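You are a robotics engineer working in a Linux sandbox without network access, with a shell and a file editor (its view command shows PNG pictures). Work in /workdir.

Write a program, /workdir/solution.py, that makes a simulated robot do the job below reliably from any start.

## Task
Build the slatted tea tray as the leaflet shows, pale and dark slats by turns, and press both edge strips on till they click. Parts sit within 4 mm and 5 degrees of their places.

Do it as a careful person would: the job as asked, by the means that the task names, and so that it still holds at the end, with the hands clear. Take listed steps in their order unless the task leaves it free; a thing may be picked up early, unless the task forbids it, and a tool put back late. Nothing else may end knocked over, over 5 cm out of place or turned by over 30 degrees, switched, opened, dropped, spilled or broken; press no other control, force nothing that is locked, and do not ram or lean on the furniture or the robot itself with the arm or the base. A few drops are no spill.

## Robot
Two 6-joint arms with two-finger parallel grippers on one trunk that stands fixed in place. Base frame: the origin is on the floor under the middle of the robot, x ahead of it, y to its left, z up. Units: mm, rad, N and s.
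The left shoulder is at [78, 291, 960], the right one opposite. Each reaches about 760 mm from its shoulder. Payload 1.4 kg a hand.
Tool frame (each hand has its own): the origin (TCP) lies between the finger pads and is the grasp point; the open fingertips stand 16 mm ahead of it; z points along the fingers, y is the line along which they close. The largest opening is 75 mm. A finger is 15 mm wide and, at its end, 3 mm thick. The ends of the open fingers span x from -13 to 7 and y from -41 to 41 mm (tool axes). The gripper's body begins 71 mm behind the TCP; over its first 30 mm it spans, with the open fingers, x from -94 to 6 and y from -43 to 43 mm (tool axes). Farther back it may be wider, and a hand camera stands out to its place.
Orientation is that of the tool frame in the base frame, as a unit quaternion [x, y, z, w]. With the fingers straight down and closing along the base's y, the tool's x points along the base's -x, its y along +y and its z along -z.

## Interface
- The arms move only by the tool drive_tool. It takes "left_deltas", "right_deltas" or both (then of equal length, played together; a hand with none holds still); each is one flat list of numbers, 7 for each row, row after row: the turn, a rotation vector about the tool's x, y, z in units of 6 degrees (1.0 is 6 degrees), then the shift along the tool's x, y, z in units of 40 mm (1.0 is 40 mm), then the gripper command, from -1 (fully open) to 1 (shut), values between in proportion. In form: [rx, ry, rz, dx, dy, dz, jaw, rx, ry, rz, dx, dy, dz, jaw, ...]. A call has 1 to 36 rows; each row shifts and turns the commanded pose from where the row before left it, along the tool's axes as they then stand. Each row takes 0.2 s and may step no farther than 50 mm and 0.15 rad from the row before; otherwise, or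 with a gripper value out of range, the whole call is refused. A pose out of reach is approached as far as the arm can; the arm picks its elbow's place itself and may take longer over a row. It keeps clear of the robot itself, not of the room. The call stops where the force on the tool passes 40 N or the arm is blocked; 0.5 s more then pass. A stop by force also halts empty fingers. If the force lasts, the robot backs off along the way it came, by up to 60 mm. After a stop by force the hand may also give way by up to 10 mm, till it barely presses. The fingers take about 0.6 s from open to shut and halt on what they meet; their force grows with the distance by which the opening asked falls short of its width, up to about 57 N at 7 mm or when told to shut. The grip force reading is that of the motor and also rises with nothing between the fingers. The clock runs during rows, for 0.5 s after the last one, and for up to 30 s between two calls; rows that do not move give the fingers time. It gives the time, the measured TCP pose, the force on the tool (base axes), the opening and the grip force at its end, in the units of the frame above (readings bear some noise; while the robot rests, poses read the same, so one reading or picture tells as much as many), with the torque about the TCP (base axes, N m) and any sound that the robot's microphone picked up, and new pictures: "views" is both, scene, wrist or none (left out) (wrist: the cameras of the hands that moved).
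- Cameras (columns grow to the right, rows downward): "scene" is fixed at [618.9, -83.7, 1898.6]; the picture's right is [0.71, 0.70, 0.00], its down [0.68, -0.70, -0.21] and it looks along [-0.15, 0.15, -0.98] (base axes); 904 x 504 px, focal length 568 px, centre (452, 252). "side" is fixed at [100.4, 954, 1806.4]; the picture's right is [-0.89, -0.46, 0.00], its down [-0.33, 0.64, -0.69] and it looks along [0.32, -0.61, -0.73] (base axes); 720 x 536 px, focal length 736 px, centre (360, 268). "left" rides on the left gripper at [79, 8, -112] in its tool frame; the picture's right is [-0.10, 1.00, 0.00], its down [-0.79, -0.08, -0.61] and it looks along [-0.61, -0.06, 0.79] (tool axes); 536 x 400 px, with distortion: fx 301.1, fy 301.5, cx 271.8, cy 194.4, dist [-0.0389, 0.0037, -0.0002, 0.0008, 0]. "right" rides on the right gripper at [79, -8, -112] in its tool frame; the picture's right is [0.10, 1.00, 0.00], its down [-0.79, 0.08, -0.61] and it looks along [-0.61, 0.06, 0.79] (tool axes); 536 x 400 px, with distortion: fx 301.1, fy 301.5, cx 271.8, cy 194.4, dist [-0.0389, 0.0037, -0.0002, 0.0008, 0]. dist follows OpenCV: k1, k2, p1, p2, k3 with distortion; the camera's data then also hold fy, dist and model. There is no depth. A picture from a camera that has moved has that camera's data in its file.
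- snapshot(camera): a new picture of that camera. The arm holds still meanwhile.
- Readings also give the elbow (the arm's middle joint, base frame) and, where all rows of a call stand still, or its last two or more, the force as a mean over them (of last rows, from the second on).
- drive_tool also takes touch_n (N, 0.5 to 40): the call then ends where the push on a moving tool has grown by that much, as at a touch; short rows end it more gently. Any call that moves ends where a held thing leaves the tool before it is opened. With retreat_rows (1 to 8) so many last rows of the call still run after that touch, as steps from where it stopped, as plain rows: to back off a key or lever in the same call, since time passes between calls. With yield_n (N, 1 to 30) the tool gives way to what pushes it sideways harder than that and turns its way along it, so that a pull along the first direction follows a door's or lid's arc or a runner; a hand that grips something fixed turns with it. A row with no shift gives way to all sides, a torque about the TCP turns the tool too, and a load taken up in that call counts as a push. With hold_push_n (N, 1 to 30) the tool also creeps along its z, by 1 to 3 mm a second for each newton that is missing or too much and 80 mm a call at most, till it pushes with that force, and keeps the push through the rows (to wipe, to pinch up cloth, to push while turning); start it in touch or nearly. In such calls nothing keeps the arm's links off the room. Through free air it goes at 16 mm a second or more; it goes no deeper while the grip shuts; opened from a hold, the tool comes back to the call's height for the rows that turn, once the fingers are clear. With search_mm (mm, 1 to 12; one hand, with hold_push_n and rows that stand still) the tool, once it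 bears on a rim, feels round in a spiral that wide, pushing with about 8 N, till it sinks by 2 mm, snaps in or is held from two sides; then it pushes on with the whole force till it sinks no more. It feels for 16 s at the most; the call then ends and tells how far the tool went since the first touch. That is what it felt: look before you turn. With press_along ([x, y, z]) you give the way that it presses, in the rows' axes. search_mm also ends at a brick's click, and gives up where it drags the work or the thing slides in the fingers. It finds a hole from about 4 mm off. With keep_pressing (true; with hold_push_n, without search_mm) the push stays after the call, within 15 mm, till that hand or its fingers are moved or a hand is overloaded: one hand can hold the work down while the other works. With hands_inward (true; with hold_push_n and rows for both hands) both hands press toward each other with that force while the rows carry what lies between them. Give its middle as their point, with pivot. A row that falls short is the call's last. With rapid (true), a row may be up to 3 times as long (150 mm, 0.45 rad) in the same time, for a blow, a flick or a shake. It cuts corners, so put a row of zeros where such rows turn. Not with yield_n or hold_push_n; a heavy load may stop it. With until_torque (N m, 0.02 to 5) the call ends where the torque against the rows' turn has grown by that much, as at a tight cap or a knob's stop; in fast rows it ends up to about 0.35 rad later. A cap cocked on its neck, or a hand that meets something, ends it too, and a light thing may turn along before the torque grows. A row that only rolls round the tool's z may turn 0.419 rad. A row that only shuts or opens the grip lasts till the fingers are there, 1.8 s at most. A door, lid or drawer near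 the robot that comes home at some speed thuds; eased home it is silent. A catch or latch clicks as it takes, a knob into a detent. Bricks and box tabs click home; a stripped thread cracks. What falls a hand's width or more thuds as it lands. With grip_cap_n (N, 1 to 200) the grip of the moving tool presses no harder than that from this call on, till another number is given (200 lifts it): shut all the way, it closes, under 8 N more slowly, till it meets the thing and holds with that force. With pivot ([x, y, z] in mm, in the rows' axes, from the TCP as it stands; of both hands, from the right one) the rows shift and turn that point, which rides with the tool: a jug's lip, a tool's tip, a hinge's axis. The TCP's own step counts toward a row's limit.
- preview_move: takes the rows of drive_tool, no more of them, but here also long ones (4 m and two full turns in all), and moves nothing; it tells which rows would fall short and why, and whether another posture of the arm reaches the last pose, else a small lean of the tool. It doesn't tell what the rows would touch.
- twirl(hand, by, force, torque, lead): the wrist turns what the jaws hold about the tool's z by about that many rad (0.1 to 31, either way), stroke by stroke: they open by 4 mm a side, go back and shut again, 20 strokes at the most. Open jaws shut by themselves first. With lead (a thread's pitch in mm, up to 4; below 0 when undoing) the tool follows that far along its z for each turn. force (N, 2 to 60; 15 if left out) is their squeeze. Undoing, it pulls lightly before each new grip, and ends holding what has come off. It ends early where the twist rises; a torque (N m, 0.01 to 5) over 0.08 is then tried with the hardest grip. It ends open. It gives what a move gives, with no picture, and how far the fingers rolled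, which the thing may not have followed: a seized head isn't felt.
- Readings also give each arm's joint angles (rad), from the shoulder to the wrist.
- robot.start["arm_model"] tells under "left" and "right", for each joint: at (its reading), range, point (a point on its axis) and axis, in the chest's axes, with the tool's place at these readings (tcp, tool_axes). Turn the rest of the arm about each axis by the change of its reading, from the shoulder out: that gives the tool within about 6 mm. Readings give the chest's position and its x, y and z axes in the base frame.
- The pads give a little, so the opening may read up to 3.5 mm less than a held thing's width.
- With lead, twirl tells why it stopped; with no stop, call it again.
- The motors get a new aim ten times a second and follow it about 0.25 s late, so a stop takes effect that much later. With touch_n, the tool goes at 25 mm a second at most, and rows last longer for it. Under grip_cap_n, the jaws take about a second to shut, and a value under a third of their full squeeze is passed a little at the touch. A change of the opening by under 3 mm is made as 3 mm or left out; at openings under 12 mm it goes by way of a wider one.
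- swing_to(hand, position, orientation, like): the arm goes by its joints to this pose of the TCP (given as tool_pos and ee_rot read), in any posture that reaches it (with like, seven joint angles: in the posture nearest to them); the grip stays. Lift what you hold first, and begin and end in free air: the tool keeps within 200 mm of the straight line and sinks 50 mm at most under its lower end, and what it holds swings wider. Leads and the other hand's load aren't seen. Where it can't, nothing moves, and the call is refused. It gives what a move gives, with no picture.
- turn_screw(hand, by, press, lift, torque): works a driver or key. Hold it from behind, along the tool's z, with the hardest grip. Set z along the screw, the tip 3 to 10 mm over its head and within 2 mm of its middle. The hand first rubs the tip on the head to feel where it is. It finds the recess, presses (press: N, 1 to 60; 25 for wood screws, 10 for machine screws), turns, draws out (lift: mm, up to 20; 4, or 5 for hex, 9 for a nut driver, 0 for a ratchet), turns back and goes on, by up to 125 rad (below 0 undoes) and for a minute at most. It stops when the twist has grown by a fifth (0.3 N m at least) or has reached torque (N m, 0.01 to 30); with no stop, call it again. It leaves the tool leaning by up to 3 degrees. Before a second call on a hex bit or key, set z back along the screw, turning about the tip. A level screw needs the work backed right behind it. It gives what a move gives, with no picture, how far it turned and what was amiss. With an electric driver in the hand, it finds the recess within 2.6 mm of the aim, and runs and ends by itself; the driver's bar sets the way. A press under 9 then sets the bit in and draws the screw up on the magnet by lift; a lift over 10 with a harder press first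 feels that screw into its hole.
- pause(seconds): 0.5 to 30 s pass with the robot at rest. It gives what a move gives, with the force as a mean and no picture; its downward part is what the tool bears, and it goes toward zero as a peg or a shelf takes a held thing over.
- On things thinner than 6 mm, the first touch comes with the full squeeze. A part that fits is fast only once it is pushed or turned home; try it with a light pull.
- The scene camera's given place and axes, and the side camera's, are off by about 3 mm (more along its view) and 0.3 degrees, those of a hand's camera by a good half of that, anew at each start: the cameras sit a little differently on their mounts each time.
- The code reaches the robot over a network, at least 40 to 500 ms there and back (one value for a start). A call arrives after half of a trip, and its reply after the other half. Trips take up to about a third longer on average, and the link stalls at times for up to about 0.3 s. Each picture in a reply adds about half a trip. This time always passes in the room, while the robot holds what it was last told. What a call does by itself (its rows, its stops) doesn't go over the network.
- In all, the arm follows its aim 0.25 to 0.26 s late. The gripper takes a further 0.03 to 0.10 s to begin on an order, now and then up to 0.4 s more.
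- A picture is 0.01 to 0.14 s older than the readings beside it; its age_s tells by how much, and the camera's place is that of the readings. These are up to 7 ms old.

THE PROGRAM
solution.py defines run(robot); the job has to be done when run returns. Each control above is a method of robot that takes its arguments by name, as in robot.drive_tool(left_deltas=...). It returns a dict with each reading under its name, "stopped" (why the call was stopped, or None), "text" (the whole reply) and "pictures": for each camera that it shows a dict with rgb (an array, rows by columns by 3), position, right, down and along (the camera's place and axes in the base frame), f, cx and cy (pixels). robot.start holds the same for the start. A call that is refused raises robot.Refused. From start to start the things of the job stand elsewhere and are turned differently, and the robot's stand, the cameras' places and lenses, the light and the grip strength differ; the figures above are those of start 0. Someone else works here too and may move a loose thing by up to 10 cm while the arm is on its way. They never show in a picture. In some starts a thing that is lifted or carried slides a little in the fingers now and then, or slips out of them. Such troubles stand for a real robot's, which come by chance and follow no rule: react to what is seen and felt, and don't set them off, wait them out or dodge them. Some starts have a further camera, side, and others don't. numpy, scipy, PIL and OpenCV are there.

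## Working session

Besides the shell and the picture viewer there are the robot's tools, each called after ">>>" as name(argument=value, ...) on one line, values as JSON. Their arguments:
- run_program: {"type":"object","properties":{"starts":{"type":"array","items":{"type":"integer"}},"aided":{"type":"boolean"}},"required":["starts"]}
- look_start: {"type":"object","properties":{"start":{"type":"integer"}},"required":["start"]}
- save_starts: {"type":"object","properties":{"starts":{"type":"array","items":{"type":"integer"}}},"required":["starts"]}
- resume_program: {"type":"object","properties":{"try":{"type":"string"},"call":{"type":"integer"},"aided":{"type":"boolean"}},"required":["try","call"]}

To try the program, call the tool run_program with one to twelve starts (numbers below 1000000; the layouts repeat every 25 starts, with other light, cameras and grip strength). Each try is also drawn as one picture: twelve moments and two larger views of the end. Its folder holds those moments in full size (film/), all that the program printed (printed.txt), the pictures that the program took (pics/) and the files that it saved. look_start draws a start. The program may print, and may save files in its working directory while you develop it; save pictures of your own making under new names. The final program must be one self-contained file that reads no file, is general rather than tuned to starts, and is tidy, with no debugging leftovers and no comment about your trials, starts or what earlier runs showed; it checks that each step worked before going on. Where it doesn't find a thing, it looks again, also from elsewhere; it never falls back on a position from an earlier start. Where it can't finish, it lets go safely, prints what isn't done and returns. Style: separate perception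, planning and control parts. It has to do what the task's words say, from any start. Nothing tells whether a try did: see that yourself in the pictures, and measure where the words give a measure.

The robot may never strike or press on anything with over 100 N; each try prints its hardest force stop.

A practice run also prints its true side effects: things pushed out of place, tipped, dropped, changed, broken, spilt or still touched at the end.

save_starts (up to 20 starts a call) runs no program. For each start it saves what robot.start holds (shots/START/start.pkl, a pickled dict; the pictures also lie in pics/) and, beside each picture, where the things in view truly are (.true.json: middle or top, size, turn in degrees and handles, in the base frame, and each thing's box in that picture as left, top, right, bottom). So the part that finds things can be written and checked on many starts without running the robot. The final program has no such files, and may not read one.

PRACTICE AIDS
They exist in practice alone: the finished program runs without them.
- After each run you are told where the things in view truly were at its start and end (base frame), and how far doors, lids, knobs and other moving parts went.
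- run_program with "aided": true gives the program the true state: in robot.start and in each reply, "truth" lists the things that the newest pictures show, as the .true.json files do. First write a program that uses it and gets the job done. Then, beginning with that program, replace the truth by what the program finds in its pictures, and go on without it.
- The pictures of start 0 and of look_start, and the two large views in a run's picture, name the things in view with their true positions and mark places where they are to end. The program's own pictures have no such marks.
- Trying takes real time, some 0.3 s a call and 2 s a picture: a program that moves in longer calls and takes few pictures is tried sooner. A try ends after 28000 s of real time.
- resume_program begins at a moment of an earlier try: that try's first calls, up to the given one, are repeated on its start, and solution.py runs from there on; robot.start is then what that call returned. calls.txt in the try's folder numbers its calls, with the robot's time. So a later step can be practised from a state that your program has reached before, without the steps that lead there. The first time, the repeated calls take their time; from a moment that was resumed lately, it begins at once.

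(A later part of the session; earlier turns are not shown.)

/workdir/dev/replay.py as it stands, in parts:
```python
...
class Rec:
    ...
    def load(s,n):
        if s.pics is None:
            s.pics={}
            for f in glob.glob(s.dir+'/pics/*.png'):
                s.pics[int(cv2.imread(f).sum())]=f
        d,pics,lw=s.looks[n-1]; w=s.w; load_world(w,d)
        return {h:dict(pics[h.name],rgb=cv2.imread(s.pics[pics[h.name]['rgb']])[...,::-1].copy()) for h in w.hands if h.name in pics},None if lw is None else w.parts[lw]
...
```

View /tmp/ends058.png

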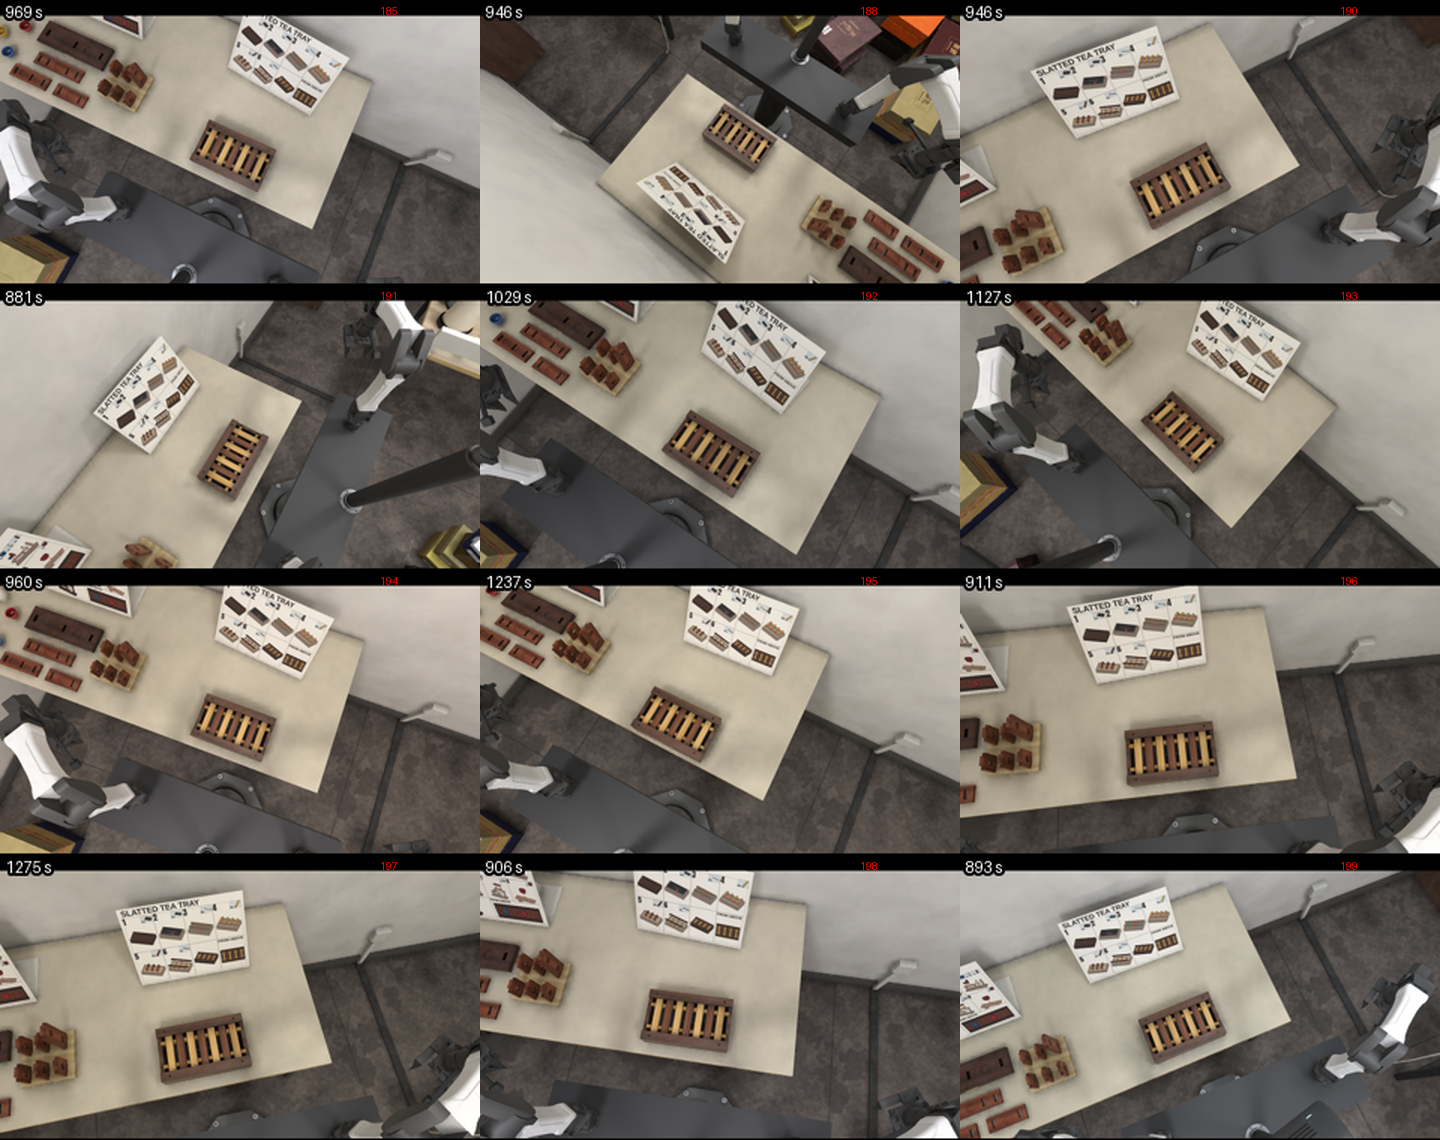

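>>> run_program(starts=[200,201,202,203,204,205,206,207,208,209,211,212])

```text
start 200: the program ran to its end; ended at 916 s after 580 calls; force stops 0; side effects: none; picture: runs/059_start200/film.png
truly, at the start (base frame, mm): tea tray frame middle [542.0, 103.0, 775.0], turned -89.0 degrees; drip pan middle [523.0, 425.0, 751.0], turned -3.0 degrees; notched bearer middle [515.0, 328.0, 750.0], turned 0.0 degrees; notched bearer middle [509.0, 292.0, 750.0], turned 2.0 degrees; pale slat middle [351.0, -231.0, 746.0], turned -102.0 degrees; dark slat middle [557.0, -184.0, 746.0], turned -90.0 degrees; pale slat middle [409.0, -201.0, 746.0], turned -92.0 degrees; dark slat middle [615.0, -160.0, 746.0], turned -98.0 degrees; pale slat middle [456.0, -192.0, 746.0], turned -90.0 degrees; dark slat middle [744.0, -114.0, 746.0], turned 33.0 degrees; pale slat middle [511.0, -203.0, 746.0], turned -92.0 degrees; edge strip middle [342.0, 90.0, 746.0], turned -94.0 degrees; edge strip middle [405.0, 98.0, 746.0], turned -90.0 degrees; short upright middle [457.0, 580.0, 790.0], turned -90.0 degrees
truly, at the end (base frame, mm): tea tray frame middle [430.0, 100.0, 775.0], turned -90.0 degrees; drip pan middle [431.0, 100.0, 763.0], turned -89.0 degrees; notched bearer middle [389.0, 99.0, 786.0], turned -90.0 degrees; notched bearer middle [469.0, 100.0, 786.0], turned -90.0 degrees; pale slat middle [429.0, -11.0, 794.0], turned -179.0 degrees; dark slat middle [430.0, 25.0, 794.0], turned -180.0 degrees; pale slat middle [429.0, 62.0, 794.0], turned -180.0 degrees; dark slat middle [429.0, 100.0, 794.0], turned -180.0 degrees; pale slat middle [428.0, 136.0, 794.0], turned -180.0 degrees; dark slat middle [428.0, 173.0, 794.0], turned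 0.0 degrees; pale slat middle [428.0, 210.0, 794.0], turned -180.0 degrees; edge strip middle [354.0, 99.0, 807.0], turned -90.0 degrees; edge strip middle [506.0, 100.0, 807.0], turned -90.0 degrees; short upright middle [457.0, 580.0, 790.0], turned -90.0 degrees; short upright middle [457.0, 640.0, 790.0], turned -90.0 degrees; short upright middle [457.0, 700.0, 790.0], turned -90.0 degrees
The tray is built.

start 201: the program ran to its end; ended at 3015 s after 1191 calls; force stops 0; side effects: tt strip1 on the floor; picture: runs/059_start201/film.png
truly, at the start (base frame, mm): tea tray frame middle [568.0, 3.0, 775.0], turned -93.0 degrees; drip pan middle [516.0, 352.0, 751.0], turned 2.0 degrees; notched bearer middle [523.0, 226.0, 750.0], turned -4.0 degrees; notched bearer middle [499.0, 182.0, 750.0], turned -1.0 degrees; pale slat middle [346.0, -309.0, 746.0], turned 74.0 degrees; dark slat middle [572.0, -237.0, 746.0], turned -87.0 degrees; pale slat middle [407.0, -288.0, 746.0], turned -89.0 degrees; dark slat middle [645.0, -276.0, 746.0], turned -91.0 degrees; pale slat middle [455.0, -342.0, 746.0], turned 84.0 degrees; dark slat middle [763.0, -256.0, 746.0], turned 98.0 degrees; pale slat middle [512.0, -244.0, 746.0], turned -98.0 degrees; edge strip middle [353.0, -8.0, 746.0], turned -95.0 degrees; edge strip middle [417.0, -2.0, 746.0], turned -89.0 degrees
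truly, at the end (base frame, mm): tea tray frame middle [422.0, -2.0, 775.0], turned -89.0 degrees; drip pan middle [424.0, -2.0, 763.0], turned -89.0 degrees; notched bearer middle [381.0, -4.0, 786.0], turned -89.0 degrees; notched bearer middle [462.0, -2.0, 786.0], turned -89.0 degrees; pale slat middle [424.0, -113.0, 794.0], turned 1.0 degrees; dark slat middle [423.0, -76.0, 794.0], turned -179.0 degrees; pale slat middle [422.0, -39.0, 794.0], turned 1.0 degrees; dark slat middle [423.0, -2.0, 794.0], turned 1.0 degrees; pale slat middle [421.0, 34.0, 794.0], turned 1.0 degrees; dark slat middle [421.0, 72.0, 794.0], turned -178.0 degrees; pale slat middle [419.0, 109.0, 794.0], turned -179.0 degrees; edge strip middle [346.0, -4.0, 807.0], turned -89.0 degrees; short upright middle [457.0, 540.0, 790.0], turned -90.0 degrees; short upright middle [457.0, 480.0, 790.0], turned -90.0 degrees; short upright middle [457.0, 600.0, 790.0], turned -90.0 degrees; short shelf board middle [367.0, 745.0, 746.0], turned -90.0 degrees
Setback: left arm: the edge strip slipped out
Setback: one edge strip is not to be seen
Setback: one edge strip is not to be seen
Setback: one edge strip is not to be seen
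Setback: one edge strip is not to be seen
Setback: one edge strip is not to be seen
Setback: one edge strip is not to be seen
Setback: one edge strip is not to be seen
Setback: one edge strip is not to be seen
Setback: one edge strip is not to be seen
Setback: one edge strip is not to be seen
Setback: one edge strip is not to be seen
Setback: one edge strip is not to be seen
Setback: one edge strip is not to be seen
Setback: one edge strip is not to be seen
Setback: one edge strip is not to be seen
Setback: one edge strip is not to be seen
Setback: one edge strip is not to be seen
Setback: one edge strip is not to be seen
Setback: one edge strip is not to be seen
Setback: one edge strip is not to be seen
Setback: one edge strip is not to be seen
Setback: one edge strip is not to be seen
Setback: one edge strip is not to be seen
Setback: one edge strip is not to be seen
Setback: one edge strip is not to be seen
Setback: one edge strip is not to be seen
Setback: one edge strip is not to be seen
Setback: one edge strip is not to be seen
Setback: one edge strip is not to be seen
Setback: one edge strip is not to be seen
Not done: 1 x edge strip not in place

start 202: the program ran to its end; ended at 1086 s after 629 calls; force stops 0; side effects: none; picture: runs/059_start202/film.png
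truly, at the start (base frame, mm): tea tray frame middle [573.0, 84.0, 775.0], turned -91.0 degrees; drip pan middle [450.0, 453.0, 751.0], turned -3.0 degrees; notched bearer middle [480.0, 325.0, 750.0], turned 2.0 degrees; notched bearer middle [516.0, 283.0, 750.0], turned -1.0 degrees; pale slat middle [349.0, -180.0, 746.0], turned -77.0 degrees; dark slat middle [551.0, -177.0, 746.0], turned -92.0 degrees; pale slat middle [407.0, -188.0, 746.0], turned -89.0 degrees; dark slat middle [601.0, -172.0, 746.0], turned -97.0 degrees; pale slat middle [458.0, -255.0, 746.0], turned 83.0 degrees; dark slat middle [759.0, -190.0, 746.0], turned 59.0 degrees; pale slat middle [507.0, -180.0, 746.0], turned -91.0 degrees; edge strip middle [333.0, 128.0, 746.0], turned 91.0 degrees; edge strip middle [430.0, 57.0, 746.0], turned -95.0 degrees; short upright middle [457.0, 580.0, 790.0], turned -90.0 degrees
truly, at the end (base frame, mm): tea tray frame middle [425.0, 77.0, 775.0], turned -90.0 degrees; drip pan middle [427.0, 77.0, 763.0], turned -90.0 degrees; notched bearer middle [466.0, 77.0, 786.0], turned -90.0 degrees; notched bearer middle [385.0, 77.0, 786.0], turned -90.0 degrees; pale slat middle [425.0, 40.0, 794.0], turned 0.0 degrees; dark slat middle [425.0, 3.0, 794.0], turned -180.0 degrees; pale slat middle [427.0, -34.0, 794.0], turned -180.0 degrees; dark slat middle [424.0, 77.0, 794.0], turned 180.0 degrees; pale slat middle [424.0, 114.0, 794.0], turned 0.0 degrees; dark slat middle [424.0, 151.0, 794.0], turned 0.0 degrees; pale slat middle [424.0, 188.0, 794.0], turned -180.0 degrees; edge strip middle [349.0, 77.0, 807.0], turned 90.0 degrees; edge strip middle [501.0, 78.0, 807.0], turned -90.0 degrees; short upright middle [457.0, 580.0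, 790.0], turned -90.0 degrees; short upright middle [457.0, 640.0, 790.0], turned -90.0 degrees; short upright middle [457.0, 700.0, 790.0], turned -90.0 degrees
The tray is built.

start 203: the program ran to its end; ended at 952 s after 593 calls; force stops 0; side effects: none; picture: runs/059_start203/film.png
truly, at the start (base frame, mm): tea tray frame middle [585.0, 88.0, 775.0], turned -83.0 degrees; drip pan middle [473.0, 448.0, 751.0], turned 5.0 degrees; notched bearer middle [528.0, 334.0, 750.0], turned 1.0 degrees; notched bearer middle [515.0, 292.0, 750.0], turned 1.0 degrees; pale slat middle [346.0, -136.0, 746.0], turned -87.0 degrees; dark slat middle [550.0, -176.0, 746.0], turned -92.0 degrees; pale slat middle [394.0, -209.0, 746.0], turned -87.0 degrees; dark slat middle [600.0, -166.0, 746.0], turned -89.0 degrees; pale slat middle [456.0, -182.0, 746.0], turned -93.0 degrees; dark slat middle [732.0, -159.0, 746.0], turned 70.0 degrees; pale slat middle [507.0, -180.0, 746.0], turned -91.0 degrees; edge strip middle [334.0, 115.0, 746.0], turned -89.0 degrees; edge strip middle [434.0, 106.0, 746.0], turned -94.0 degrees; short upright middle [457.0, 580.0, 790.0], turned -90.0 degrees
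truly, at the end (base frame, mm): tea tray frame middle [431.0, 91.0, 775.0], turned -90.0 degrees; drip pan middle [433.0, 92.0, 763.0], turned -90.0 degrees; notched bearer middle [391.0, 91.0, 786.0], turned -90.0 degrees; notched bearer middle [471.0, 91.0, 786.0], turned -90.0 degrees; pale slat middle [430.0, 202.0, 794.0], turned 0.0 degrees; dark slat middle [430.0, 17.0, 794.0], turned -180.0 degrees; pale slat middle [430.0, -20.0, 794.0], turned -180.0 degrees; dark slat middle [430.0, 91.0, 794.0], turned -180.0 degrees; pale slat middle [430.0, 54.0, 794.0], turned 180.0 degrees; dark slat middle [430.0, 165.0, 794.0], turned 0.0 degrees; pale slat middle [431.0, 128.0, 794.0], turned -180.0 degrees; edge strip middle [355.0, 91.0, 807.0], turned -90.0 degrees; edge strip middle [507.0, 91.0, 807.0], turned -90.0 degrees; short upright middle [457.0, 580.0, 790.0], turned -90.0 degrees; short upright middle [457.0, 640.0, 790.0], turned -90.0 degrees; short upright middle [457.0, 700.0, 790.0], turned -90.0 degrees
The tray is built.

start 204: the program ran to its end; ended at 1094 s after 684 calls; force stops 0; side effects: none; picture: runs/059_start204/film.png
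truly, at the start (base frame, mm): tea tray frame middle [573.0, 137.0, 775.0], turned 75.0 degrees; drip pan middle [490.0, 491.0, 751.0], turned 2.0 degrees; notched bearer middle [565.0, 376.0, 750.0], turned 0.0 degrees; notched bearer middle [524.0, 341.0, 750.0], turned 2.0 degrees; pale slat middle [358.0, -173.0, 746.0], turned -90.0 degrees; dark slat middle [556.0, -122.0, 746.0], turned -92.0 degrees; pale slat middle [401.0, -132.0, 746.0], turned -88.0 degrees; dark slat middle [633.0, -118.0, 746.0], turned -85.0 degrees; pale slat middle [459.0, -158.0, 746.0], turned -87.0 degrees; dark slat middle [774.0, -153.0, 746.0], turned 32.0 degrees; pale slat middle [506.0, -126.0, 746.0], turned -89.0 degrees; edge strip middle [344.0, 104.0, 746.0], turned -94.0 degrees; edge strip middle [405.0, 157.0, 746.0], turned -89.0 degrees
truly, at the end (base frame, mm): tea tray frame middle [432.0, 117.0, 775.0], turned 89.0 degrees; drip pan middle [433.0, 116.0, 763.0], turned -91.0 degrees; notched bearer middle [391.0, 117.0, 786.0], turned -91.0 degrees; notched bearer middle [472.0, 116.0, 786.0], turned -91.0 degrees; pale slat middle [429.0, 5.0, 794.0], turned 179.0 degrees; dark slat middle [430.0, 43.0, 794.0], turned 179.0 degrees; pale slat middle [430.0, 79.0, 794.0], turned -1.0 degrees; dark slat middle [431.0, 116.0, 794.0], turned 179.0 degrees; pale slat middle [431.0, 153.0, 794.0], turned -1.0 degrees; dark slat middle [432.0, 190.0, 794.0], turned -1.0 degrees; pale slat middle [433.0, 227.0, 794.0], turned 179.0 degrees; edge strip middle [508.0, 115.0, 807.0], turned -91.0 degrees; edge strip middle [356.0, 118.0, 807.0], turned -91.0 degrees; short upright middle [457.0, 630.0, 790.0], turned -90.0 degrees; short upright middle [457.0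, 690.0, 790.0], turned -90.0 degrees; short upright middle [457.0, 750.0, 790.0], turned -90.0 degrees
The tray is built.

start 205: the program ran to its end; ended at 1088 s after 638 calls; force stops 0; side effects: none; picture: runs/059_start205/film.png
truly, at the start (base frame, mm): tea tray frame middle [578.0, 133.0, 775.0], turned -91.0 degrees; drip pan middle [495.0, 497.0, 751.0], turned -4.0 degrees; notched bearer middle [541.0, 377.0, 750.0], turned 3.0 degrees; notched bearer middle [493.0, 337.0, 750.0], turned -1.0 degrees; pale slat middle [352.0, -155.0, 746.0], turned -94.0 degrees; dark slat middle [555.0, -150.0, 746.0], turned -92.0 degrees; pale slat middle [408.0, -135.0, 746.0], turned -94.0 degrees; dark slat middle [604.0, -156.0, 746.0], turned -89.0 degrees; pale slat middle [452.0, -137.0, 746.0], turned -91.0 degrees; dark slat middle [768.0, -133.0, 746.0], turned 100.0 degrees; pale slat middle [507.0, -143.0, 746.0], turned -86.0 degrees; edge strip middle [343.0, 157.0, 746.0], turned -90.0 degrees; edge strip middle [423.0, 156.0, 746.0], turned -90.0 degrees
truly, at the end (base frame, mm): tea tray frame middle [425.0, 130.0, 775.0], turned -90.0 degrees; drip pan middle [427.0, 131.0, 763.0], turned -90.0 degrees; notched bearer middle [465.0, 130.0, 786.0], turned -90.0 degrees; notched bearer middle [385.0, 131.0, 786.0], turned -90.0 degrees; pale slat middle [424.0, 20.0, 794.0], turned 179.0 degrees; dark slat middle [424.0, 56.0, 794.0], turned 180.0 degrees; pale slat middle [424.0, 94.0, 794.0], turned 180.0 degrees; dark slat middle [426.0, 130.0, 794.0], turned 180.0 degrees; pale slat middle [425.0, 167.0, 794.0], turned 0.0 degrees; dark slat middle [424.0, 204.0, 794.0], turned 180.0 degrees; pale slat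 middle [424.0, 241.0, 794.0], turned 180.0 degrees; edge strip middle [349.0, 130.0, 807.0], turned -90.0 degrees; edge strip middle [501.0, 130.0, 807.0], turned -90.0 degrees; short upright middle [457.0, 630.0, 790.0], turned -90.0 degrees; short upright middle [457.0, 690.0, 790.0], turned -90.0 degrees; short upright middle [457.0, 750.0, 790.0], turned -90.0 degrees
Setback: the dark slat is not where it was
Setback: the dark slat is not where it was
Setback: the dark slat is not where it was
The tray is built.

start 206: the program ran to its end; ended at 994 s after 619 calls; force stops 0; side effects: none; picture: runs/059_start206/film.png
truly, at the start (base frame, mm): tea tray frame middle [581.0, 38.0, 775.0], turned -92.0 degrees; drip pan middle [461.0, 378.0, 751.0], turned 0.0 degrees; notched bearer middle [472.0, 275.0, 750.0], turned -4.0 degrees; notched bearer middle [520.0, 220.0, 750.0], turned 0.0 degrees; pale slat middle [333.0, -234.0, 746.0], turned -87.0 degrees; dark slat middle [557.0, -234.0, 746.0], turned -90.0 degrees; pale slat middle [412.0, -209.0, 746.0], turned -86.0 degrees; dark slat middle [623.0, -245.0, 746.0], turned -86.0 degrees; pale slat middle [457.0, -234.0, 746.0], turned -90.0 degrees; dark slat middle [765.0, -230.0, 746.0], turned 128.0 degrees; pale slat middle [503.0, -233.0, 746.0], turned -90.0 degrees; edge strip middle [333.0, 40.0, 746.0], turned -89.0 degrees; edge strip middle [420.0, 40.0, 746.0], turned -88.0 degrees
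truly, at the end (base frame, mm): tea tray frame middle [427.0, 35.0, 775.0], turned -89.0 degrees; drip pan middle [429.0, 36.0, 763.0], turned -90.0 degrees; notched bearer middle [468.0, 35.0, 786.0], turned -89.0 degrees; notched bearer middle [387.0, 35.0, 786.0], turned -90.0 degrees; pale slat middle [426.0, -2.0, 794.0], turned -180.0 degrees; dark slat middle [427.0, -39.0, 794.0], turned 0.0 degrees; pale slat middle [427.0, -76.0, 794.0], turned -180.0 degrees; dark slat middle [426.0, 35.0, 794.0], turned 0.0 degrees; pale slat middle [426.0, 71.0, 794.0], turned -180.0 degrees; dark slat middle [426.0, 108.0, 794.0], turned -180.0 degrees; pale slat middle [425.0, 146.0, 794.0], turned -180.0 degrees; edge strip middle [503.0, 36.0, 807.0], turned -89.0 degrees; edge strip middle [351.0, 34.0, 807.0], turned -90.0 degrees; short upright middle [457.0, 530.0, 790.0], turned -90.0 degrees; short upright middle [457.0, 590.0, 790.0], turned -90.0 degrees; short upright middle [457.0, 650.0, 790.0], turned -90.0 degrees
The tray is built.

start 207: the program ran to its end; ended at 1000 s after 636 calls; force stops 0; side effects: none; picture: runs/059_start207/film.png
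truly, at the start (base frame, mm): tea tray frame middle [550.0, -53.0, 775.0], turned -89.0 degrees; drip pan middle [481.0, 280.0, 751.0], turned 4.0 degrees; notched bearer middle [518.0, 169.0, 750.0], turned 1.0 degrees; notched bearer middle [468.0, 130.0, 750.0], turned 0.0 degrees; pale slat middle [363.0, -339.0, 746.0], turned -89.0 degrees; dark slat middle [559.0, -329.0, 746.0], turned -89.0 degrees; pale slat middle [411.0, -311.0, 746.0], turned -91.0 degrees; dark slat middle [633.0, -323.0, 746.0], turned -95.0 degrees; pale slat middle [459.0, -353.0, 746.0], turned -87.0 degrees; dark slat middle [719.0, -287.0, 746.0], turned 99.0 degrees; pale slat middle [515.0, -353.0, 746.0], turned -89.0 degrees; edge strip middle [349.0, -51.0, 746.0], turned -87.0 degrees; edge strip middle [421.0, -67.0, 746.0], turned -90.0 degrees
truly, at the end (base frame, mm): tea tray frame middle [429.0, -51.0, 775.0], turned -90.0 degrees; drip pan middle [431.0, -52.0, 763.0], turned -90.0 degrees; notched bearer middle [389.0, -51.0, 786.0], turned -90.0 degrees; notched bearer middle [469.0, -51.0, 786.0], turned -90.0 degrees; pale slat middle [428.0, -14.0, 794.0], turned 0.0 degrees; dark slat middle [428.0, -50.0, 794.0], turned -180.0 degrees; pale slat middle [428.0, -87.0, 794.0], turned 0.0 degrees; dark slat middle [428.0, -124.0, 794.0], turned -180.0 degrees; pale slat middle [429.0, 61.0, 794.0], turned 0.0 degrees; dark slat middle [428.0, 23.0, 794.0], turned -180.0 degrees; pale slat middle [428.0, -161.0, 794.0], turned 0.0 degrees; edge strip middle [353.0, -51.0, 807.0], turned -90.0 degrees; edge strip middle [505.0, -51.0, 807.0], turned -90.0 degrees; short upright middle [457.0, 490.0, 790.0], turned -90.0 degrees; short upright middle [457.0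, 430.0, 790.0], turned -90.0 degrees; slotted block middle [505.0, 490.0, 750.0], turned -90.0 degrees
Setback: the frame is not where it was
Setback: left arm: the edge strip slipped out
The tray is built.

start 208: the program ran to its end; ended at 1127 s after 602 calls; force stops 0; side effects: none; picture: runs/059_start208/film.png
truly, at the start (base frame, mm): tea tray frame middle [564.0, 32.0, 775.0], turned -102.0 degrees; drip pan middle [549.0, 410.0, 751.0], turned -2.0 degrees; notched bearer middle [465.0, 301.0, 750.0], turned -6.0 degrees; notched bearer middle [484.0, 233.0, 750.0], turned -2.0 degrees; pale slat middle [337.0, -197.0, 746.0], turned -91.0 degrees; dark slat middle [563.0, -244.0, 746.0], turned -89.0 degrees; pale slat middle [404.0, -196.0, 746.0], turned -95.0 degrees; dark slat middle [611.0, -239.0, 746.0], turned -88.0 degrees; pale slat middle [455.0, -242.0, 746.0], turned -92.0 degrees; dark slat middle [712.0, -255.0, 746.0], turned 13.0 degrees; pale slat middle [502.0, -221.0, 746.0], turned -91.0 degrees; edge strip middle [360.0, 44.0, 746.0], turned -90.0 degrees; edge strip middle [411.0, 45.0, 746.0], turned -90.0 degrees; short upright middle [457.0, 530.0, 790.0], turned -90.0 degrees; short upright middle [457.0, 590.0, 790.0], turned -90.0 degrees; short upright middle [457.0, 650.0, 790.0], turned -90.0 degrees
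truly, at the end (base frame, mm): tea tray frame middle [430.0, 30.0, 775.0], turned -91.0 degrees; drip pan middle [432.0, 29.0, 763.0], turned -91.0 degrees; notched bearer middle [390.0, 29.0, 786.0], turned -91.0 degrees; notched bearer middle [470.0, 29.0, 786.0], turned -91.0 degrees; pale slat middle [428.0, -82.0, 794.0], turned 180.0 degrees; dark slat middle [429.0, 29.0, 794.0], turned 0.0 degrees; pale slat middle [428.0, -8.0, 794.0], turned 179.0 degrees; dark slat middle [428.0, -45.0, 794.0], turned 0.0 degrees; pale slat middle [431.0, 140.0, 794.0], turned 179.0 degrees; dark slat middle [430.0, 103.0, 794.0], turned -1.0 degrees; pale slat middle [429.0, 67.0, 794.0], turned 180.0 degrees; edge strip middle [506.0, 29.0, 807.0], turned -91.0 degrees; edge strip middle [354.0, 30.0, 807.0], turned -91.0 degrees; short upright middle [457.0, 530.0, 790.0], turned -90.0 degrees; short upright middle [457.0, 590.0, 790.0], turned -90.0 degrees; short upright middle [457.0, 650.0, 790.0], turned -90.0 degrees
Setback: left arm: the edge strip slipped out
The tray is built.

start 209: the program ran to its end; ended at 1140 s after 663 calls; force stops 0; side effects: none; picture: runs/059_start209/film.png
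truly, at the start (base frame, mm): tea tray frame middle [582.0, 35.0, 775.0], turned -84.0 degrees; drip pan middle [452.0, 405.0, 751.0], turned 1.0 degrees; notched bearer middle [516.0, 293.0, 750.0], turned -6.0 degrees; notched bearer middle [488.0, 226.0, 750.0], turned 2.0 degrees; pale slat middle [339.0, -233.0, 746.0], turned -86.0 degrees; dark slat middle [560.0, -214.0, 746.0], turned -96.0 degrees; pale slat middle [409.0, -249.0, 746.0], turned -92.0 degrees; dark slat middle [617.0, -236.0, 746.0], turned -85.0 degrees; pale slat middle [458.0, -233.0, 746.0], turned -91.0 degrees; dark slat middle [752.0, -236.0, 746.0], turned 74.0 degrees; pale slat middle [508.0, -216.0, 746.0], turned -88.0 degrees; edge strip middle [339.0, 19.0, 746.0], turned -86.0 degrees; edge strip middle [407.0, -1.0, 746.0], turned -90.0 degrees
truly, at the end (base frame, mm): tea tray frame middle [423.0, 29.0, 775.0], turned -90.0 degrees; drip pan middle [422.0, 29.0, 763.0], turned -90.0 degrees; notched bearer middle [463.0, 29.0, 786.0], turned -90.0 degrees; notched bearer middle [383.0, 29.0, 786.0], turned -90.0 degrees; pale slat middle [422.0, -8.0, 794.0], turned 0.0 degrees; dark slat middle [423.0, -45.0, 794.0], turned -180.0 degrees; pale slat middle [422.0, -82.0, 794.0], turned 0.0 degrees; dark slat middle [423.0, 29.0, 794.0], turned 0.0 degrees; pale slat middle [422.0, 65.0, 794.0], turned 0.0 degrees; dark slat middle [421.0, 102.0, 794.0], turned 0.0 degrees; pale slat middle [422.0, 140.0, 794.0], turned 180.0 degrees; edge strip middle [499.0, 29.0, 807.0], turned -90.0 degrees; edge strip middle [347.0, 29.0, 807.0], turned -90.0 degrees; short upright middle [457.0, 530.0, 790.0], turned -90.0 degrees; short upright middle [457.0, 590.0, 790.0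], turned -90.0 degrees; short upright middle [457.0, 650.0, 790.0], turned -90.0 degrees
Setback: the edge strip is not where it was
The tray is built.

start 211: the program ran to its end; ended at 1101 s after 573 calls; force stops 0; side effects: none; picture: runs/059_start211/film.png
truly, at the start (base frame, mm): tea tray frame middle [559.0, 53.0, 775.0], turned 94.0 degrees; drip pan middle [560.0, 390.0, 751.0], turned 176.0 degrees; notched bearer middle [516.0, 278.0, 750.0], turned -4.0 degrees; notched bearer middle [515.0, 235.0, 750.0], turned 0.0 degrees; pale slat middle [356.0, -180.0, 746.0], turned -89.0 degrees; dark slat middle [559.0, -240.0, 746.0], turned -92.0 degrees; pale slat middle [411.0, -238.0, 746.0], turned -88.0 degrees; dark slat middle [608.0, -215.0, 746.0], turned -89.0 degrees; pale slat middle [458.0, -204.0, 746.0], turned -92.0 degrees; dark slat middle [672.0, -262.0, 746.0], turned 102.0 degrees; pale slat middle [507.0, -194.0, 746.0], turned -95.0 degrees; edge strip middle [364.0, 66.0, 746.0], turned 90.0 degrees; edge strip middle [411.0, 45.0, 746.0], turned -90.0 degrees
truly, at the end (base frame, mm): tea tray frame middle [430.0, 47.0, 775.0], turned 90.0 degrees; drip pan middle [432.0, 47.0, 763.0], turned 90.0 degrees; notched bearer middle [470.0, 46.0, 786.0], turned -90.0 degrees; notched bearer middle [390.0, 46.0, 786.0], turned -90.0 degrees; pale slat middle [429.0, -64.0, 794.0], turned 180.0 degrees; dark slat middle [429.0, 46.0, 794.0], turned -180.0 degrees; pale slat middle [429.0, 83.0, 794.0], turned 180.0 degrees; dark slat middle [429.0, -27.0, 794.0], turned 180.0 degrees; pale slat middle [429.0, 157.0, 794.0], turned -180.0 degrees; dark slat middle [430.0, 120.0, 794.0], turned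 -180.0 degrees; pale slat middle [429.0, 9.0, 794.0], turned 180.0 degrees; edge strip middle [354.0, 47.0, 807.0], turned 90.0 degrees; edge strip middle [506.0, 47.0, 807.0], turned -90.0 degrees; short upright middle [457.0, 530.0, 790.0], turned -90.0 degrees; short upright middle [457.0, 590.0, 790.0], turned -90.0 degrees; short upright middle [457.0, 650.0, 790.0], turned -90.0 degrees
The tray is built.

start 212: the program ran to its end; ended at 944 s after 615 calls; force stops 0; side effects: none; picture: runs/059_start212/film.png
truly, at the start (base frame, mm): tea tray frame middle [566.0, 27.0, 775.0], turned -97.0 degrees; drip pan middle [570.0, 399.0, 751.0], turned 6.0 degrees; notched bearer middle [502.0, 282.0, 750.0], turned -4.0 degrees; notched bearer middle [548.0, 222.0, 750.0], turned 2.0 degrees; pale slat middle [354.0, -260.0, 746.0], turned -90.0 degrees; dark slat middle [563.0, -234.0, 746.0], turned -91.0 degrees; pale slat middle [402.0, -227.0, 746.0], turned -97.0 degrees; dark slat middle [607.0, -221.0, 746.0], turned -90.0 degrees; pale slat middle [457.0, -234.0, 746.0], turned -90.0 degrees; dark slat middle [691.0, -222.0, 746.0], turned -67.0 degrees; pale slat middle [510.0, -238.0, 746.0], turned -91.0 degrees; edge strip middle [346.0, 62.0, 746.0], turned -84.0 degrees; edge strip middle [417.0, 16.0, 746.0], turned -89.0 degrees
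truly, at the end (base frame, mm): tea tray frame middle [424.0, 23.0, 775.0], turned -90.0 degrees; drip pan middle [425.0, 22.0, 763.0], turned -90.0 degrees; notched bearer middle [383.0, 23.0, 786.0], turned -90.0 degrees; notched bearer middle [463.0, 22.0, 786.0], turned -90.0 degrees; pale slat middle [423.0, 134.0, 794.0], turned 180.0 degrees; dark slat middle [422.0, -51.0, 794.0], turned 179.0 degrees; pale slat middle [423.0, -14.0, 794.0], turned 179.0 degrees; dark slat middle [422.0, 23.0, 794.0], turned -1.0 degrees; pale slat middle [422.0, -88.0, 794.0], turned -1.0 degrees; dark slat middle [422.0, 97.0, 794.0], turned -1.0 degrees; pale slat middle [423.0, 60.0, 794.0], turned 179.0 degrees; edge strip middle [500.0, 23.0, 807.0], turned -90.0 degrees; edge strip middle [348.0, 23.0, 807.0], turned -90.0 degrees; short upright middle [457.0, 530.0, 790.0], turned -90.0 degrees; short upright middle [457.0, 590.0, 790.0], turned -90.0 degrees; short upright middle [457.0, 650.0, 790.0], turned -90.0 degrees
The tray is built.
```

View /workdir/runs/059_start201/film.png

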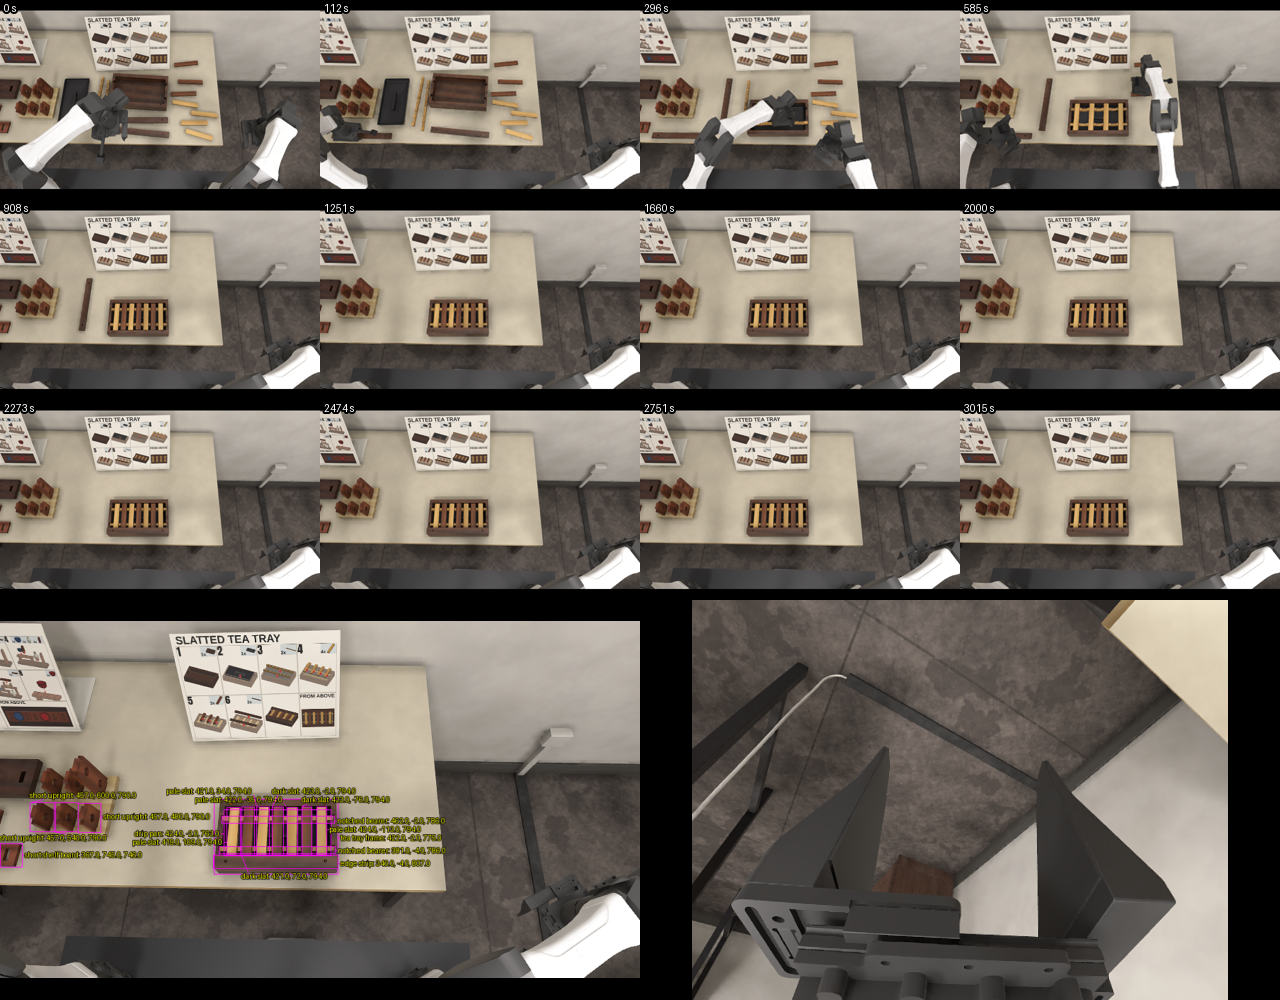

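```bash
cd /workdir; head -70 runs/059_start201/calls.txt | awk '{printf "%s:%s:%s ", $1,$2,substr($4,1,5)}'; echo; ls runs/059_start201/pics | head -50 | tr '\n' ' '; ls runs/059_start201/pics | wc -l; ls runs/059_start201/film
```

```text
1:8.2:drive 2:9.6:drive 3:12.9:drive 4:13.2:snaps 5:13.6:snaps 6:26.4:drive 7:26.7:snaps 8:32.7:drive 9:32.9:snaps 10:33.3:snaps 11:38.8:drive 12:39.1:snaps 13:45.5:drive 14:52.6:drive 15:52.9:snaps 16:59.2:drive 17:59.4:snaps 18:65.0:drive 19:65.2:snaps 20:71.4:drive 21:79.8:drive 22:80.8:drive 23:81.0:snaps 24:81.4:snaps 25:84.5:drive 26:84.7:snaps 27:85.1:snaps 28:86.6:drive 29:88.1:drive 30:89.5:drive 31:90.4:drive 32:92.0:drive 33:100.0:drive 34:105.7:drive 35:106.0:snaps 36:106.3:snaps 37:108.9:drive 38:110.4:drive 39:111.8:drive 40:113.9:drive 41:114.2:snaps 42:114.5:snaps 43:123.6:drive 44:128.3:drive 45:128.6:snaps 46:128.9:snaps 47:131.0:drive 48:132.0:drive 49:133.6:drive 50:135.1:drive 51:138.5:drive 52:140.1:drive 53:141.8:drive 54:143.4:drive 55:144.9:drive 56:145.2:snaps 57:145.5:snaps 58:151.3:drive 59:151.5:snaps 60:154.2:drive 61:154.4:snaps 62:155.8:drive 63:156.8:drive 64:158.6:drive 65:159.6:drive 66:160.9:drive 67:161.9:drive 68:163.5:drive 69:169.6:drive 70:176.0:drive 
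000_left.json 000_left.png 000_right.json 000_right.png 000_scene.json 000_scene.png 000_side.json 000_side.png 005_scene.json 005_scene.png 006_side.json 006_side.png 009_left.json 009_left.png 012_left.json 012_left.png 013_left.json 013_left.png 016_left.json 016_left.png 021_right.json 021_right.png 024_right.json 024_right.png 027_right.json 027_right.png 033_left.json 033_left.png 034_left.json 034_left.png 036_left.json 036_left.png 037_left.json 037_left.png 049_left.json 049_left.png 050_left.json 050_left.png 056_left.json 056_left.png 057_left.json 057_left.png 061_left.json 061_left.png 062_left.json 062_left.png 074_left.json 074_left.png 075_left.json 075_left.png 968
00_0s.png
01_112s.png
02_296s.png
03_585s.png
04_908s.png
05_1251s.png
06_1660s.png
07_2000s.png
08_2273s.png
09_2474s.png
10_2751s.png
11_3015s.png
```

```bash
cd /workdir; awk '$2>820 && $2<925 {printf "%s:%s:%s ", $1,$2,substr($4,1,5)}' runs/059_start201/calls.txt; echo; python3 - <<'EOF'
import glob,json,os
for f in sorted(glob.glob('/workdir/runs/059_start201/pics/*.json'),key=lambda f:int(os.path.basename(f).split('_')[0])):
    d=json.load(open(f)); n=int(os.path.basename(f).split('_')[0])
    if n==0 and 'left' in f: print(d.keys())
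    if 700<n<800: print(os.path.basename(f),d.get('t'),[round(v) for v in d['position']],end=' | ')
EOF
```

```text
452:823.2:drive 453:823.4:snaps 454:826.0:drive 455:826.2:snaps 456:827.9:drive 457:829.5:drive 458:830.4:drive 459:832.0:drive 460:838.1:drive 461:843.9:drive 462:844.1:snaps 463:844.5:snaps 464:844.9:snaps 465:847.7:drive 466:848.7:drive 467:849.6:drive 468:849.8:snaps 469:850.2:snaps 470:853.0:drive 471:854.6:drive 472:854.8:snaps 473:855.2:snaps 474:857.2:drive 475:859.6:drive 476:861.2:drive 477:861.4:snaps 478:861.8:snaps 479:870.4:drive 480:870.7:snaps 481:871.1:snaps 482:873.7:drive 483:874.0:snaps 484:874.3:snaps 485:875.6:drive 486:877.2:drive 487:878.1:drive 488:879.1:drive 489:880.4:drive 490:881.4:drive 491:882.9:drive 492:884.5:drive 493:886.1:drive 494:891.0:drive 495:893.3:drive 496:894.3:drive 497:895.2:drive 498:896.2:drive 499:897.3:drive 500:901.1:drive 501:908.0:drive 502:908.3:snaps 503:908.6:snaps 504:919.4:drive 505:919.6:snaps 506:920.0:snaps 
dict_keys(['position', 'right', 'down', 'along', 'f', 'cx', 'cy', 'fy', 'dist', 'model', 'age_s'])
703_right.json None [314, -189, 1038] | 705_right.json None [423, -335, 980] | 707_right.json None [384, -281, 1009] | 714_scene.json None [97, -114, 1819] | 715_side.json None [138, 709, 1460] | 717_left.json None [314, 184, 1040] | 719_left.json None [425, 324, 982] | 720_left.json None [425, 324, 982] | 722_left.json None [384, 274, 1010] | 723_left.json None [384, 274, 1010] | 726_right.json None [313, -189, 1038] | 728_right.json None [422, -334, 981] | 730_right.json None [384, -281, 1008] | 736_scene.json None [97, -114, 1819] | 737_side.json None [138, 709, 1460] | 739_left.json None [315, 184, 1040] | 741_left.json None [424, 325, 982] | 742_left.json None [424, 325, 982] | 744_left.json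 None [383, 276, 1010] | 747_right.json None [313, -189, 1038] | 749_right.json None [423, -336, 979] | 751_right.json None [384, -281, 1008] | 757_scene.json None [97, -114, 1819] | 758_side.json None [138, 709, 1460] | 760_left.json None [315, 184, 1040] | 761_left.json None [315, 184, 1040] | 763_left.json None [424, 326, 980] | 764_left.json None [424, 326, 980] | 766_left.json None [384, 275, 1010] | 769_right.json None [313, -190, 1038] | 771_right.json None [422, -334, 980] | 773_right.json None [384, -282, 1008] | 779_scene.json None [97, -114, 1819] | 780_side.json None [138, 709, 1460] | 782_left.json None [316, 184, 1039] | 783_left.json None [316, 184, 1039] | 785_left.json None [425, 326, 982] | 786_left.json None [425, 326, 982] | 788_left.json None [383, 275, 1010] | 791_right.json None [315, -187, 1037] | 793_right.json None [422, -336, 980] | 795_right.json None [383, -281, 1009] | 
```

```bash
cd /workdir; cp solution.py /tmp/solution_058.py; cat > solution.py <<'EOF'
def run(robot):
    print("\n".join(l for l in robot.start["text"].split("\n") if not l.startswith(("right_","chest")))[:900])
    for c in ("scene","side","left"):
        robot.snapshot(camera=c)
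EOF
python3 - <<'EOF'
import glob,json,os
for f in sorted(glob.glob('/workdir/runs/059_start201/pics/*.json'),key=lambda f:int(os.path.basename(f).split('_')[0])):
    d=json.load(open(f)); n=int(os.path.basename(f).split('_')[0])
    if 560<n<640 and ('side' in f or 'left' in f): print(os.path.basename(f),[round(v) for v in d['position']],end=' | ')
EOF
```

```text
561_left.json [383, 276, 1011] | 572_left.json [411, 302, 944] | 574_left.json [411, 300, 879] | 582_left.json [354, 92, 943] | 583_left.json [354, 92, 943] | 587_left.json [354, 93, 936] | 588_left.json [354, 93, 936] | 594_left.json [355, 90, 919] | 595_left.json [355, 90, 919] | 601_left.json [354, 89, 938] | 602_left.json [354, 90, 938] | 605_left.json [288, 69, 949] | 606_left.json [288, 69, 949] | 625_side.json [138, 709, 1460] | 627_left.json [314, 185, 1040] | 629_left.json [423, 324, 983] | 630_left.json [423, 324, 983] | 632_left.json [381, 277, 1011] | 
```

>>> resume_program(try="059_start201", call=494)

```text
start 201: the program ran to its end; ended at 892 s after 3 calls; force stops 0; side effects: tt strip1 is still touched; picture: runs/060_start201/film.png
truly, at the start (base frame, mm): tea tray frame middle [568.0, 3.0, 775.0], turned -93.0 degrees; drip pan middle [516.0, 352.0, 751.0], turned 2.0 degrees; notched bearer middle [523.0, 226.0, 750.0], turned -4.0 degrees; notched bearer middle [499.0, 182.0, 750.0], turned -1.0 degrees; pale slat middle [346.0, -309.0, 746.0], turned 74.0 degrees; dark slat middle [572.0, -237.0, 746.0], turned -87.0 degrees; pale slat middle [407.0, -288.0, 746.0], turned -89.0 degrees; dark slat middle [645.0, -276.0, 746.0], turned -91.0 degrees; pale slat middle [455.0, -342.0, 746.0], turned 84.0 degrees; dark slat middle [763.0, -256.0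, 746.0], turned 98.0 degrees; pale slat middle [512.0, -244.0, 746.0], turned -98.0 degrees; edge strip middle [353.0, -8.0, 746.0], turned -95.0 degrees; edge strip middle [417.0, -2.0, 746.0], turned -89.0 degrees
truly, at the end (base frame, mm): tea tray frame middle [422.0, -2.0, 775.0], turned -89.0 degrees; drip pan middle [424.0, -2.0, 763.0], turned -89.0 degrees; notched bearer middle [381.0, -4.0, 786.0], turned -89.0 degrees; notched bearer middle [462.0, -2.0, 786.0], turned -89.0 degrees; pale slat middle [424.0, -113.0, 794.0], turned 1.0 degrees; dark slat middle [423.0, -76.0, 794.0], turned -179.0 degrees; pale slat middle [422.0, -39.0, 794.0], turned 1.0 degrees; dark slat middle [423.0, -2.0, 794.0], turned 1.0 degrees; pale slat middle [421.0, 34.0, 794.0], turned 1.0 degrees; dark slat middle [421.0, 72.0, 794.0], turned -178.0 degrees; pale slat middle [419.0, 109.0, 794.0], turned -179.0 degrees; edge strip middle [507.0, 291.0, 746.0], turned 0.0 degrees; edge strip middle [354.0, 490.0, 761.0], turned 91.0 degrees; short upright middle [457.0, 480.0, 790.0], turned -90.0 degrees; short upright middle [457.0, 540.0, 790.0], turned -90.0 degrees; short upright middle [457.0, 600.0, 790.0], turned -90.0 degrees
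t: 891.0
left_tool_pos: [350.9, 489.5, 771.7]
left_ee_rot: [-0.687, 0.72, 0.08, 0.054]
left_wrist_force: [-2.1, -1.5, -0.5]
left_ft_torque: [-0.01, -0.04, -0.06]
left_opening: 29.1
left_gripper_force: 54.6
left_joint angles: [-0.593, 0.572, 0.0, 1.953, 0.534, 1.747, 0.923]
left_elbow: [195.0, 391.0, 1181.8]
right joints allow a turn about the tool's z of: [0.349, -0.873]
```

```bash
cd /workdir; cp /tmp/solution_058.py solution.py; md5sum solution.py; cat dev/stat_slip.py | head -40; python3 dev/stat_slip.py 2>&1 | grep -i strip | tail -24 | cut -c1-190
```

```text
7312bdb1b03161bdb5bde61ca8089295  solution.py
import glob,re
for d in sorted(glob.glob('/workdir/runs/0[2345]*')):
    try: L=open(d+'/trace.txt').read().split('\n')
    except: continue
    for i,l in enumerate(L):
        if 'MISHAP' in l and 'slipped out' in l:
            co=[x for x in L[:i] if 'carry_out' in x or 'turn_over' in x]
            if not co: continue
            co=re.sub(r' +',' ',co[-1]); m=re.search(r'carry_out ([a-z ]+)\((\S+) (\S+) \S+\|(\S+)\) (\w+) off(\S+) p(\d+)',co)
            t=[x for x in L[max(0,i-3):i] if 'TEXT' in x]; pos=re.search(r'tool_pos: (\[[^\]]*\])',t[-1])[1] if t else ''
            sv=[x for x in L[i:] if 'SURVEY' in x][:1]
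            k=m[1] if m else '?'
            after=re.findall(k+r'\([^)]*\)|lost',re.sub(r' +',' ',sv[0])) if sv and m else ''
            print(d[-12:],m.groups() if m else co[:60],pos,re.sub(r'\.\d| 7[34]\d\.\d|'+k,'',' '.join(after)) if m else '')
/032_start39 ('edge strip', '400.0', '23.1', '89.8', 'left', '0', '10') [408.2, 41.8, 837.9] (308 12|-90) (400 25|-93)
/032_start39 ('edge strip', '400.3', '25.3', '-93.7', 'left', '0', '10') [409.7, 45.9, 833.3] (308 12|-90) (399 27|-93)
/033_start28 ('edge strip', '433.2', '103.8', '85.7', 'left', '0', '15') [429.0, 101.7, 840.9] (406 108|-99) (331 114|-88)
/033_start43 ('edge strip', '336.9', '118.1', '84.5', 'left', '0', '15') [339.1, 113.8, 838.5] (311 124|-90) (485 454|-0)
/035_start37 ('edge strip', '491.3', '400.7', '0.6', 'left', '20', '20') [470.9, 397.9, 831.8] (481 380|7)
/035_start49 ('edge strip', '325.8', '579.9', '89.6', 'left', '0', '10') [324.0, 585.2, 839.1] (321 579|90)
/037_start42 ('edge strip', '562.9', '-447.2', '-0.4', 'right', '0', '15') [546.5, -454.3, 837.0] (552 -441|1)
/037_start52 ('edge strip', '436.2', '57.8', '85.3', 'left', '0', '10') [424.7, 65.5, 834.7] (428 60|-95) (318 74|-90)
/037_start52 ('edge strip', '488.2', '435.6', '-0.1', 'left', '0', '15') [477.2, 430.9, 826.5] (481 434|-0)
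044_start133 ('edge strip', '367.8', '37.4', '-89.9', 'left', '0', '15') [428.1, 118.3, 842.1] (355 54|-81) (356 532|91)
044_start134 ('edge strip', '378.4', '35.8', '-90.0', 'left', '0', '15') [367.2, 38.3, 838.4] (326 37|-90) (386 42|-87)
s/050_start2  968.5 #619 turn_over edge strip(510.1 77.3 802.4|-89.8) [538.7, 231.1, 841.9] 
s/051_start2 ('edge strip', '454.2', '-211.9', '-30.1', 'right', '40', '30') [407.1, -186.8, 824.9] (446 -213|-30)
s/051_start9 ('edge strip', '369.9', '24.6', '-90.1', 'left', '0', '15') [358.6, 37.3, 836.7] (321 26|-90) (389 29|-93)
s/051_start9 ('edge strip', '389.0', '29.6', '-93.4', 'left', '-90', '5') [369.7, -49.2, 836.8] (320 26|-90) (383 27|-93)
053_start155 ('edge strip', '337.9', '155.6', '89.7', 'left', '0', '15') [474.0, 497.9, 794.9] (488 435|0) (473 488|-0)
053_start170 ('edge strip', '371.5', '109.4', '-90.2', 'left', '0', '15') [366.3, 108.7, 836.6] (507 435|14) lost
053_start173 ('edge strip', '417.0', '111.5', '-88.9', 'left', '0', '15') [406.0, 113.2, 826.3] (414 113|-89) (357 168|87)
054_start155 ('edge strip', '471.8', '489.6', '0.5', 'left', '0', '10') [512.5, 401.1, 843.6] (488 442|-14)
054_start170 ('edge strip', '392.2', '72.8', '-88.6', 'left', '0', '10') [403.8, 69.2, 827.5] (466 95|-88) (405 74|-87)
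056_start184 ('edge strip', '397.6', '-2.4', '89.8', 'left', '0', '10') [404.2, 1.5, 820.8] (310 33|-89) (394 1|-90)
```

```bash
cd /workdir; cat > solution.py <<'EOF'
def run(robot):
    print("\n".join(l for l in robot.start["text"].split("\n") if not l.startswith(("right","chest")))[:700])
    for c in ("scene","left"):
        robot.snapshot(camera=c)
    r=robot.pause(seconds=2); print(r.get("heard"), r["left_tool_pos"])
    robot.snapshot(camera="scene")
EOF
```

```text
(no output)
```

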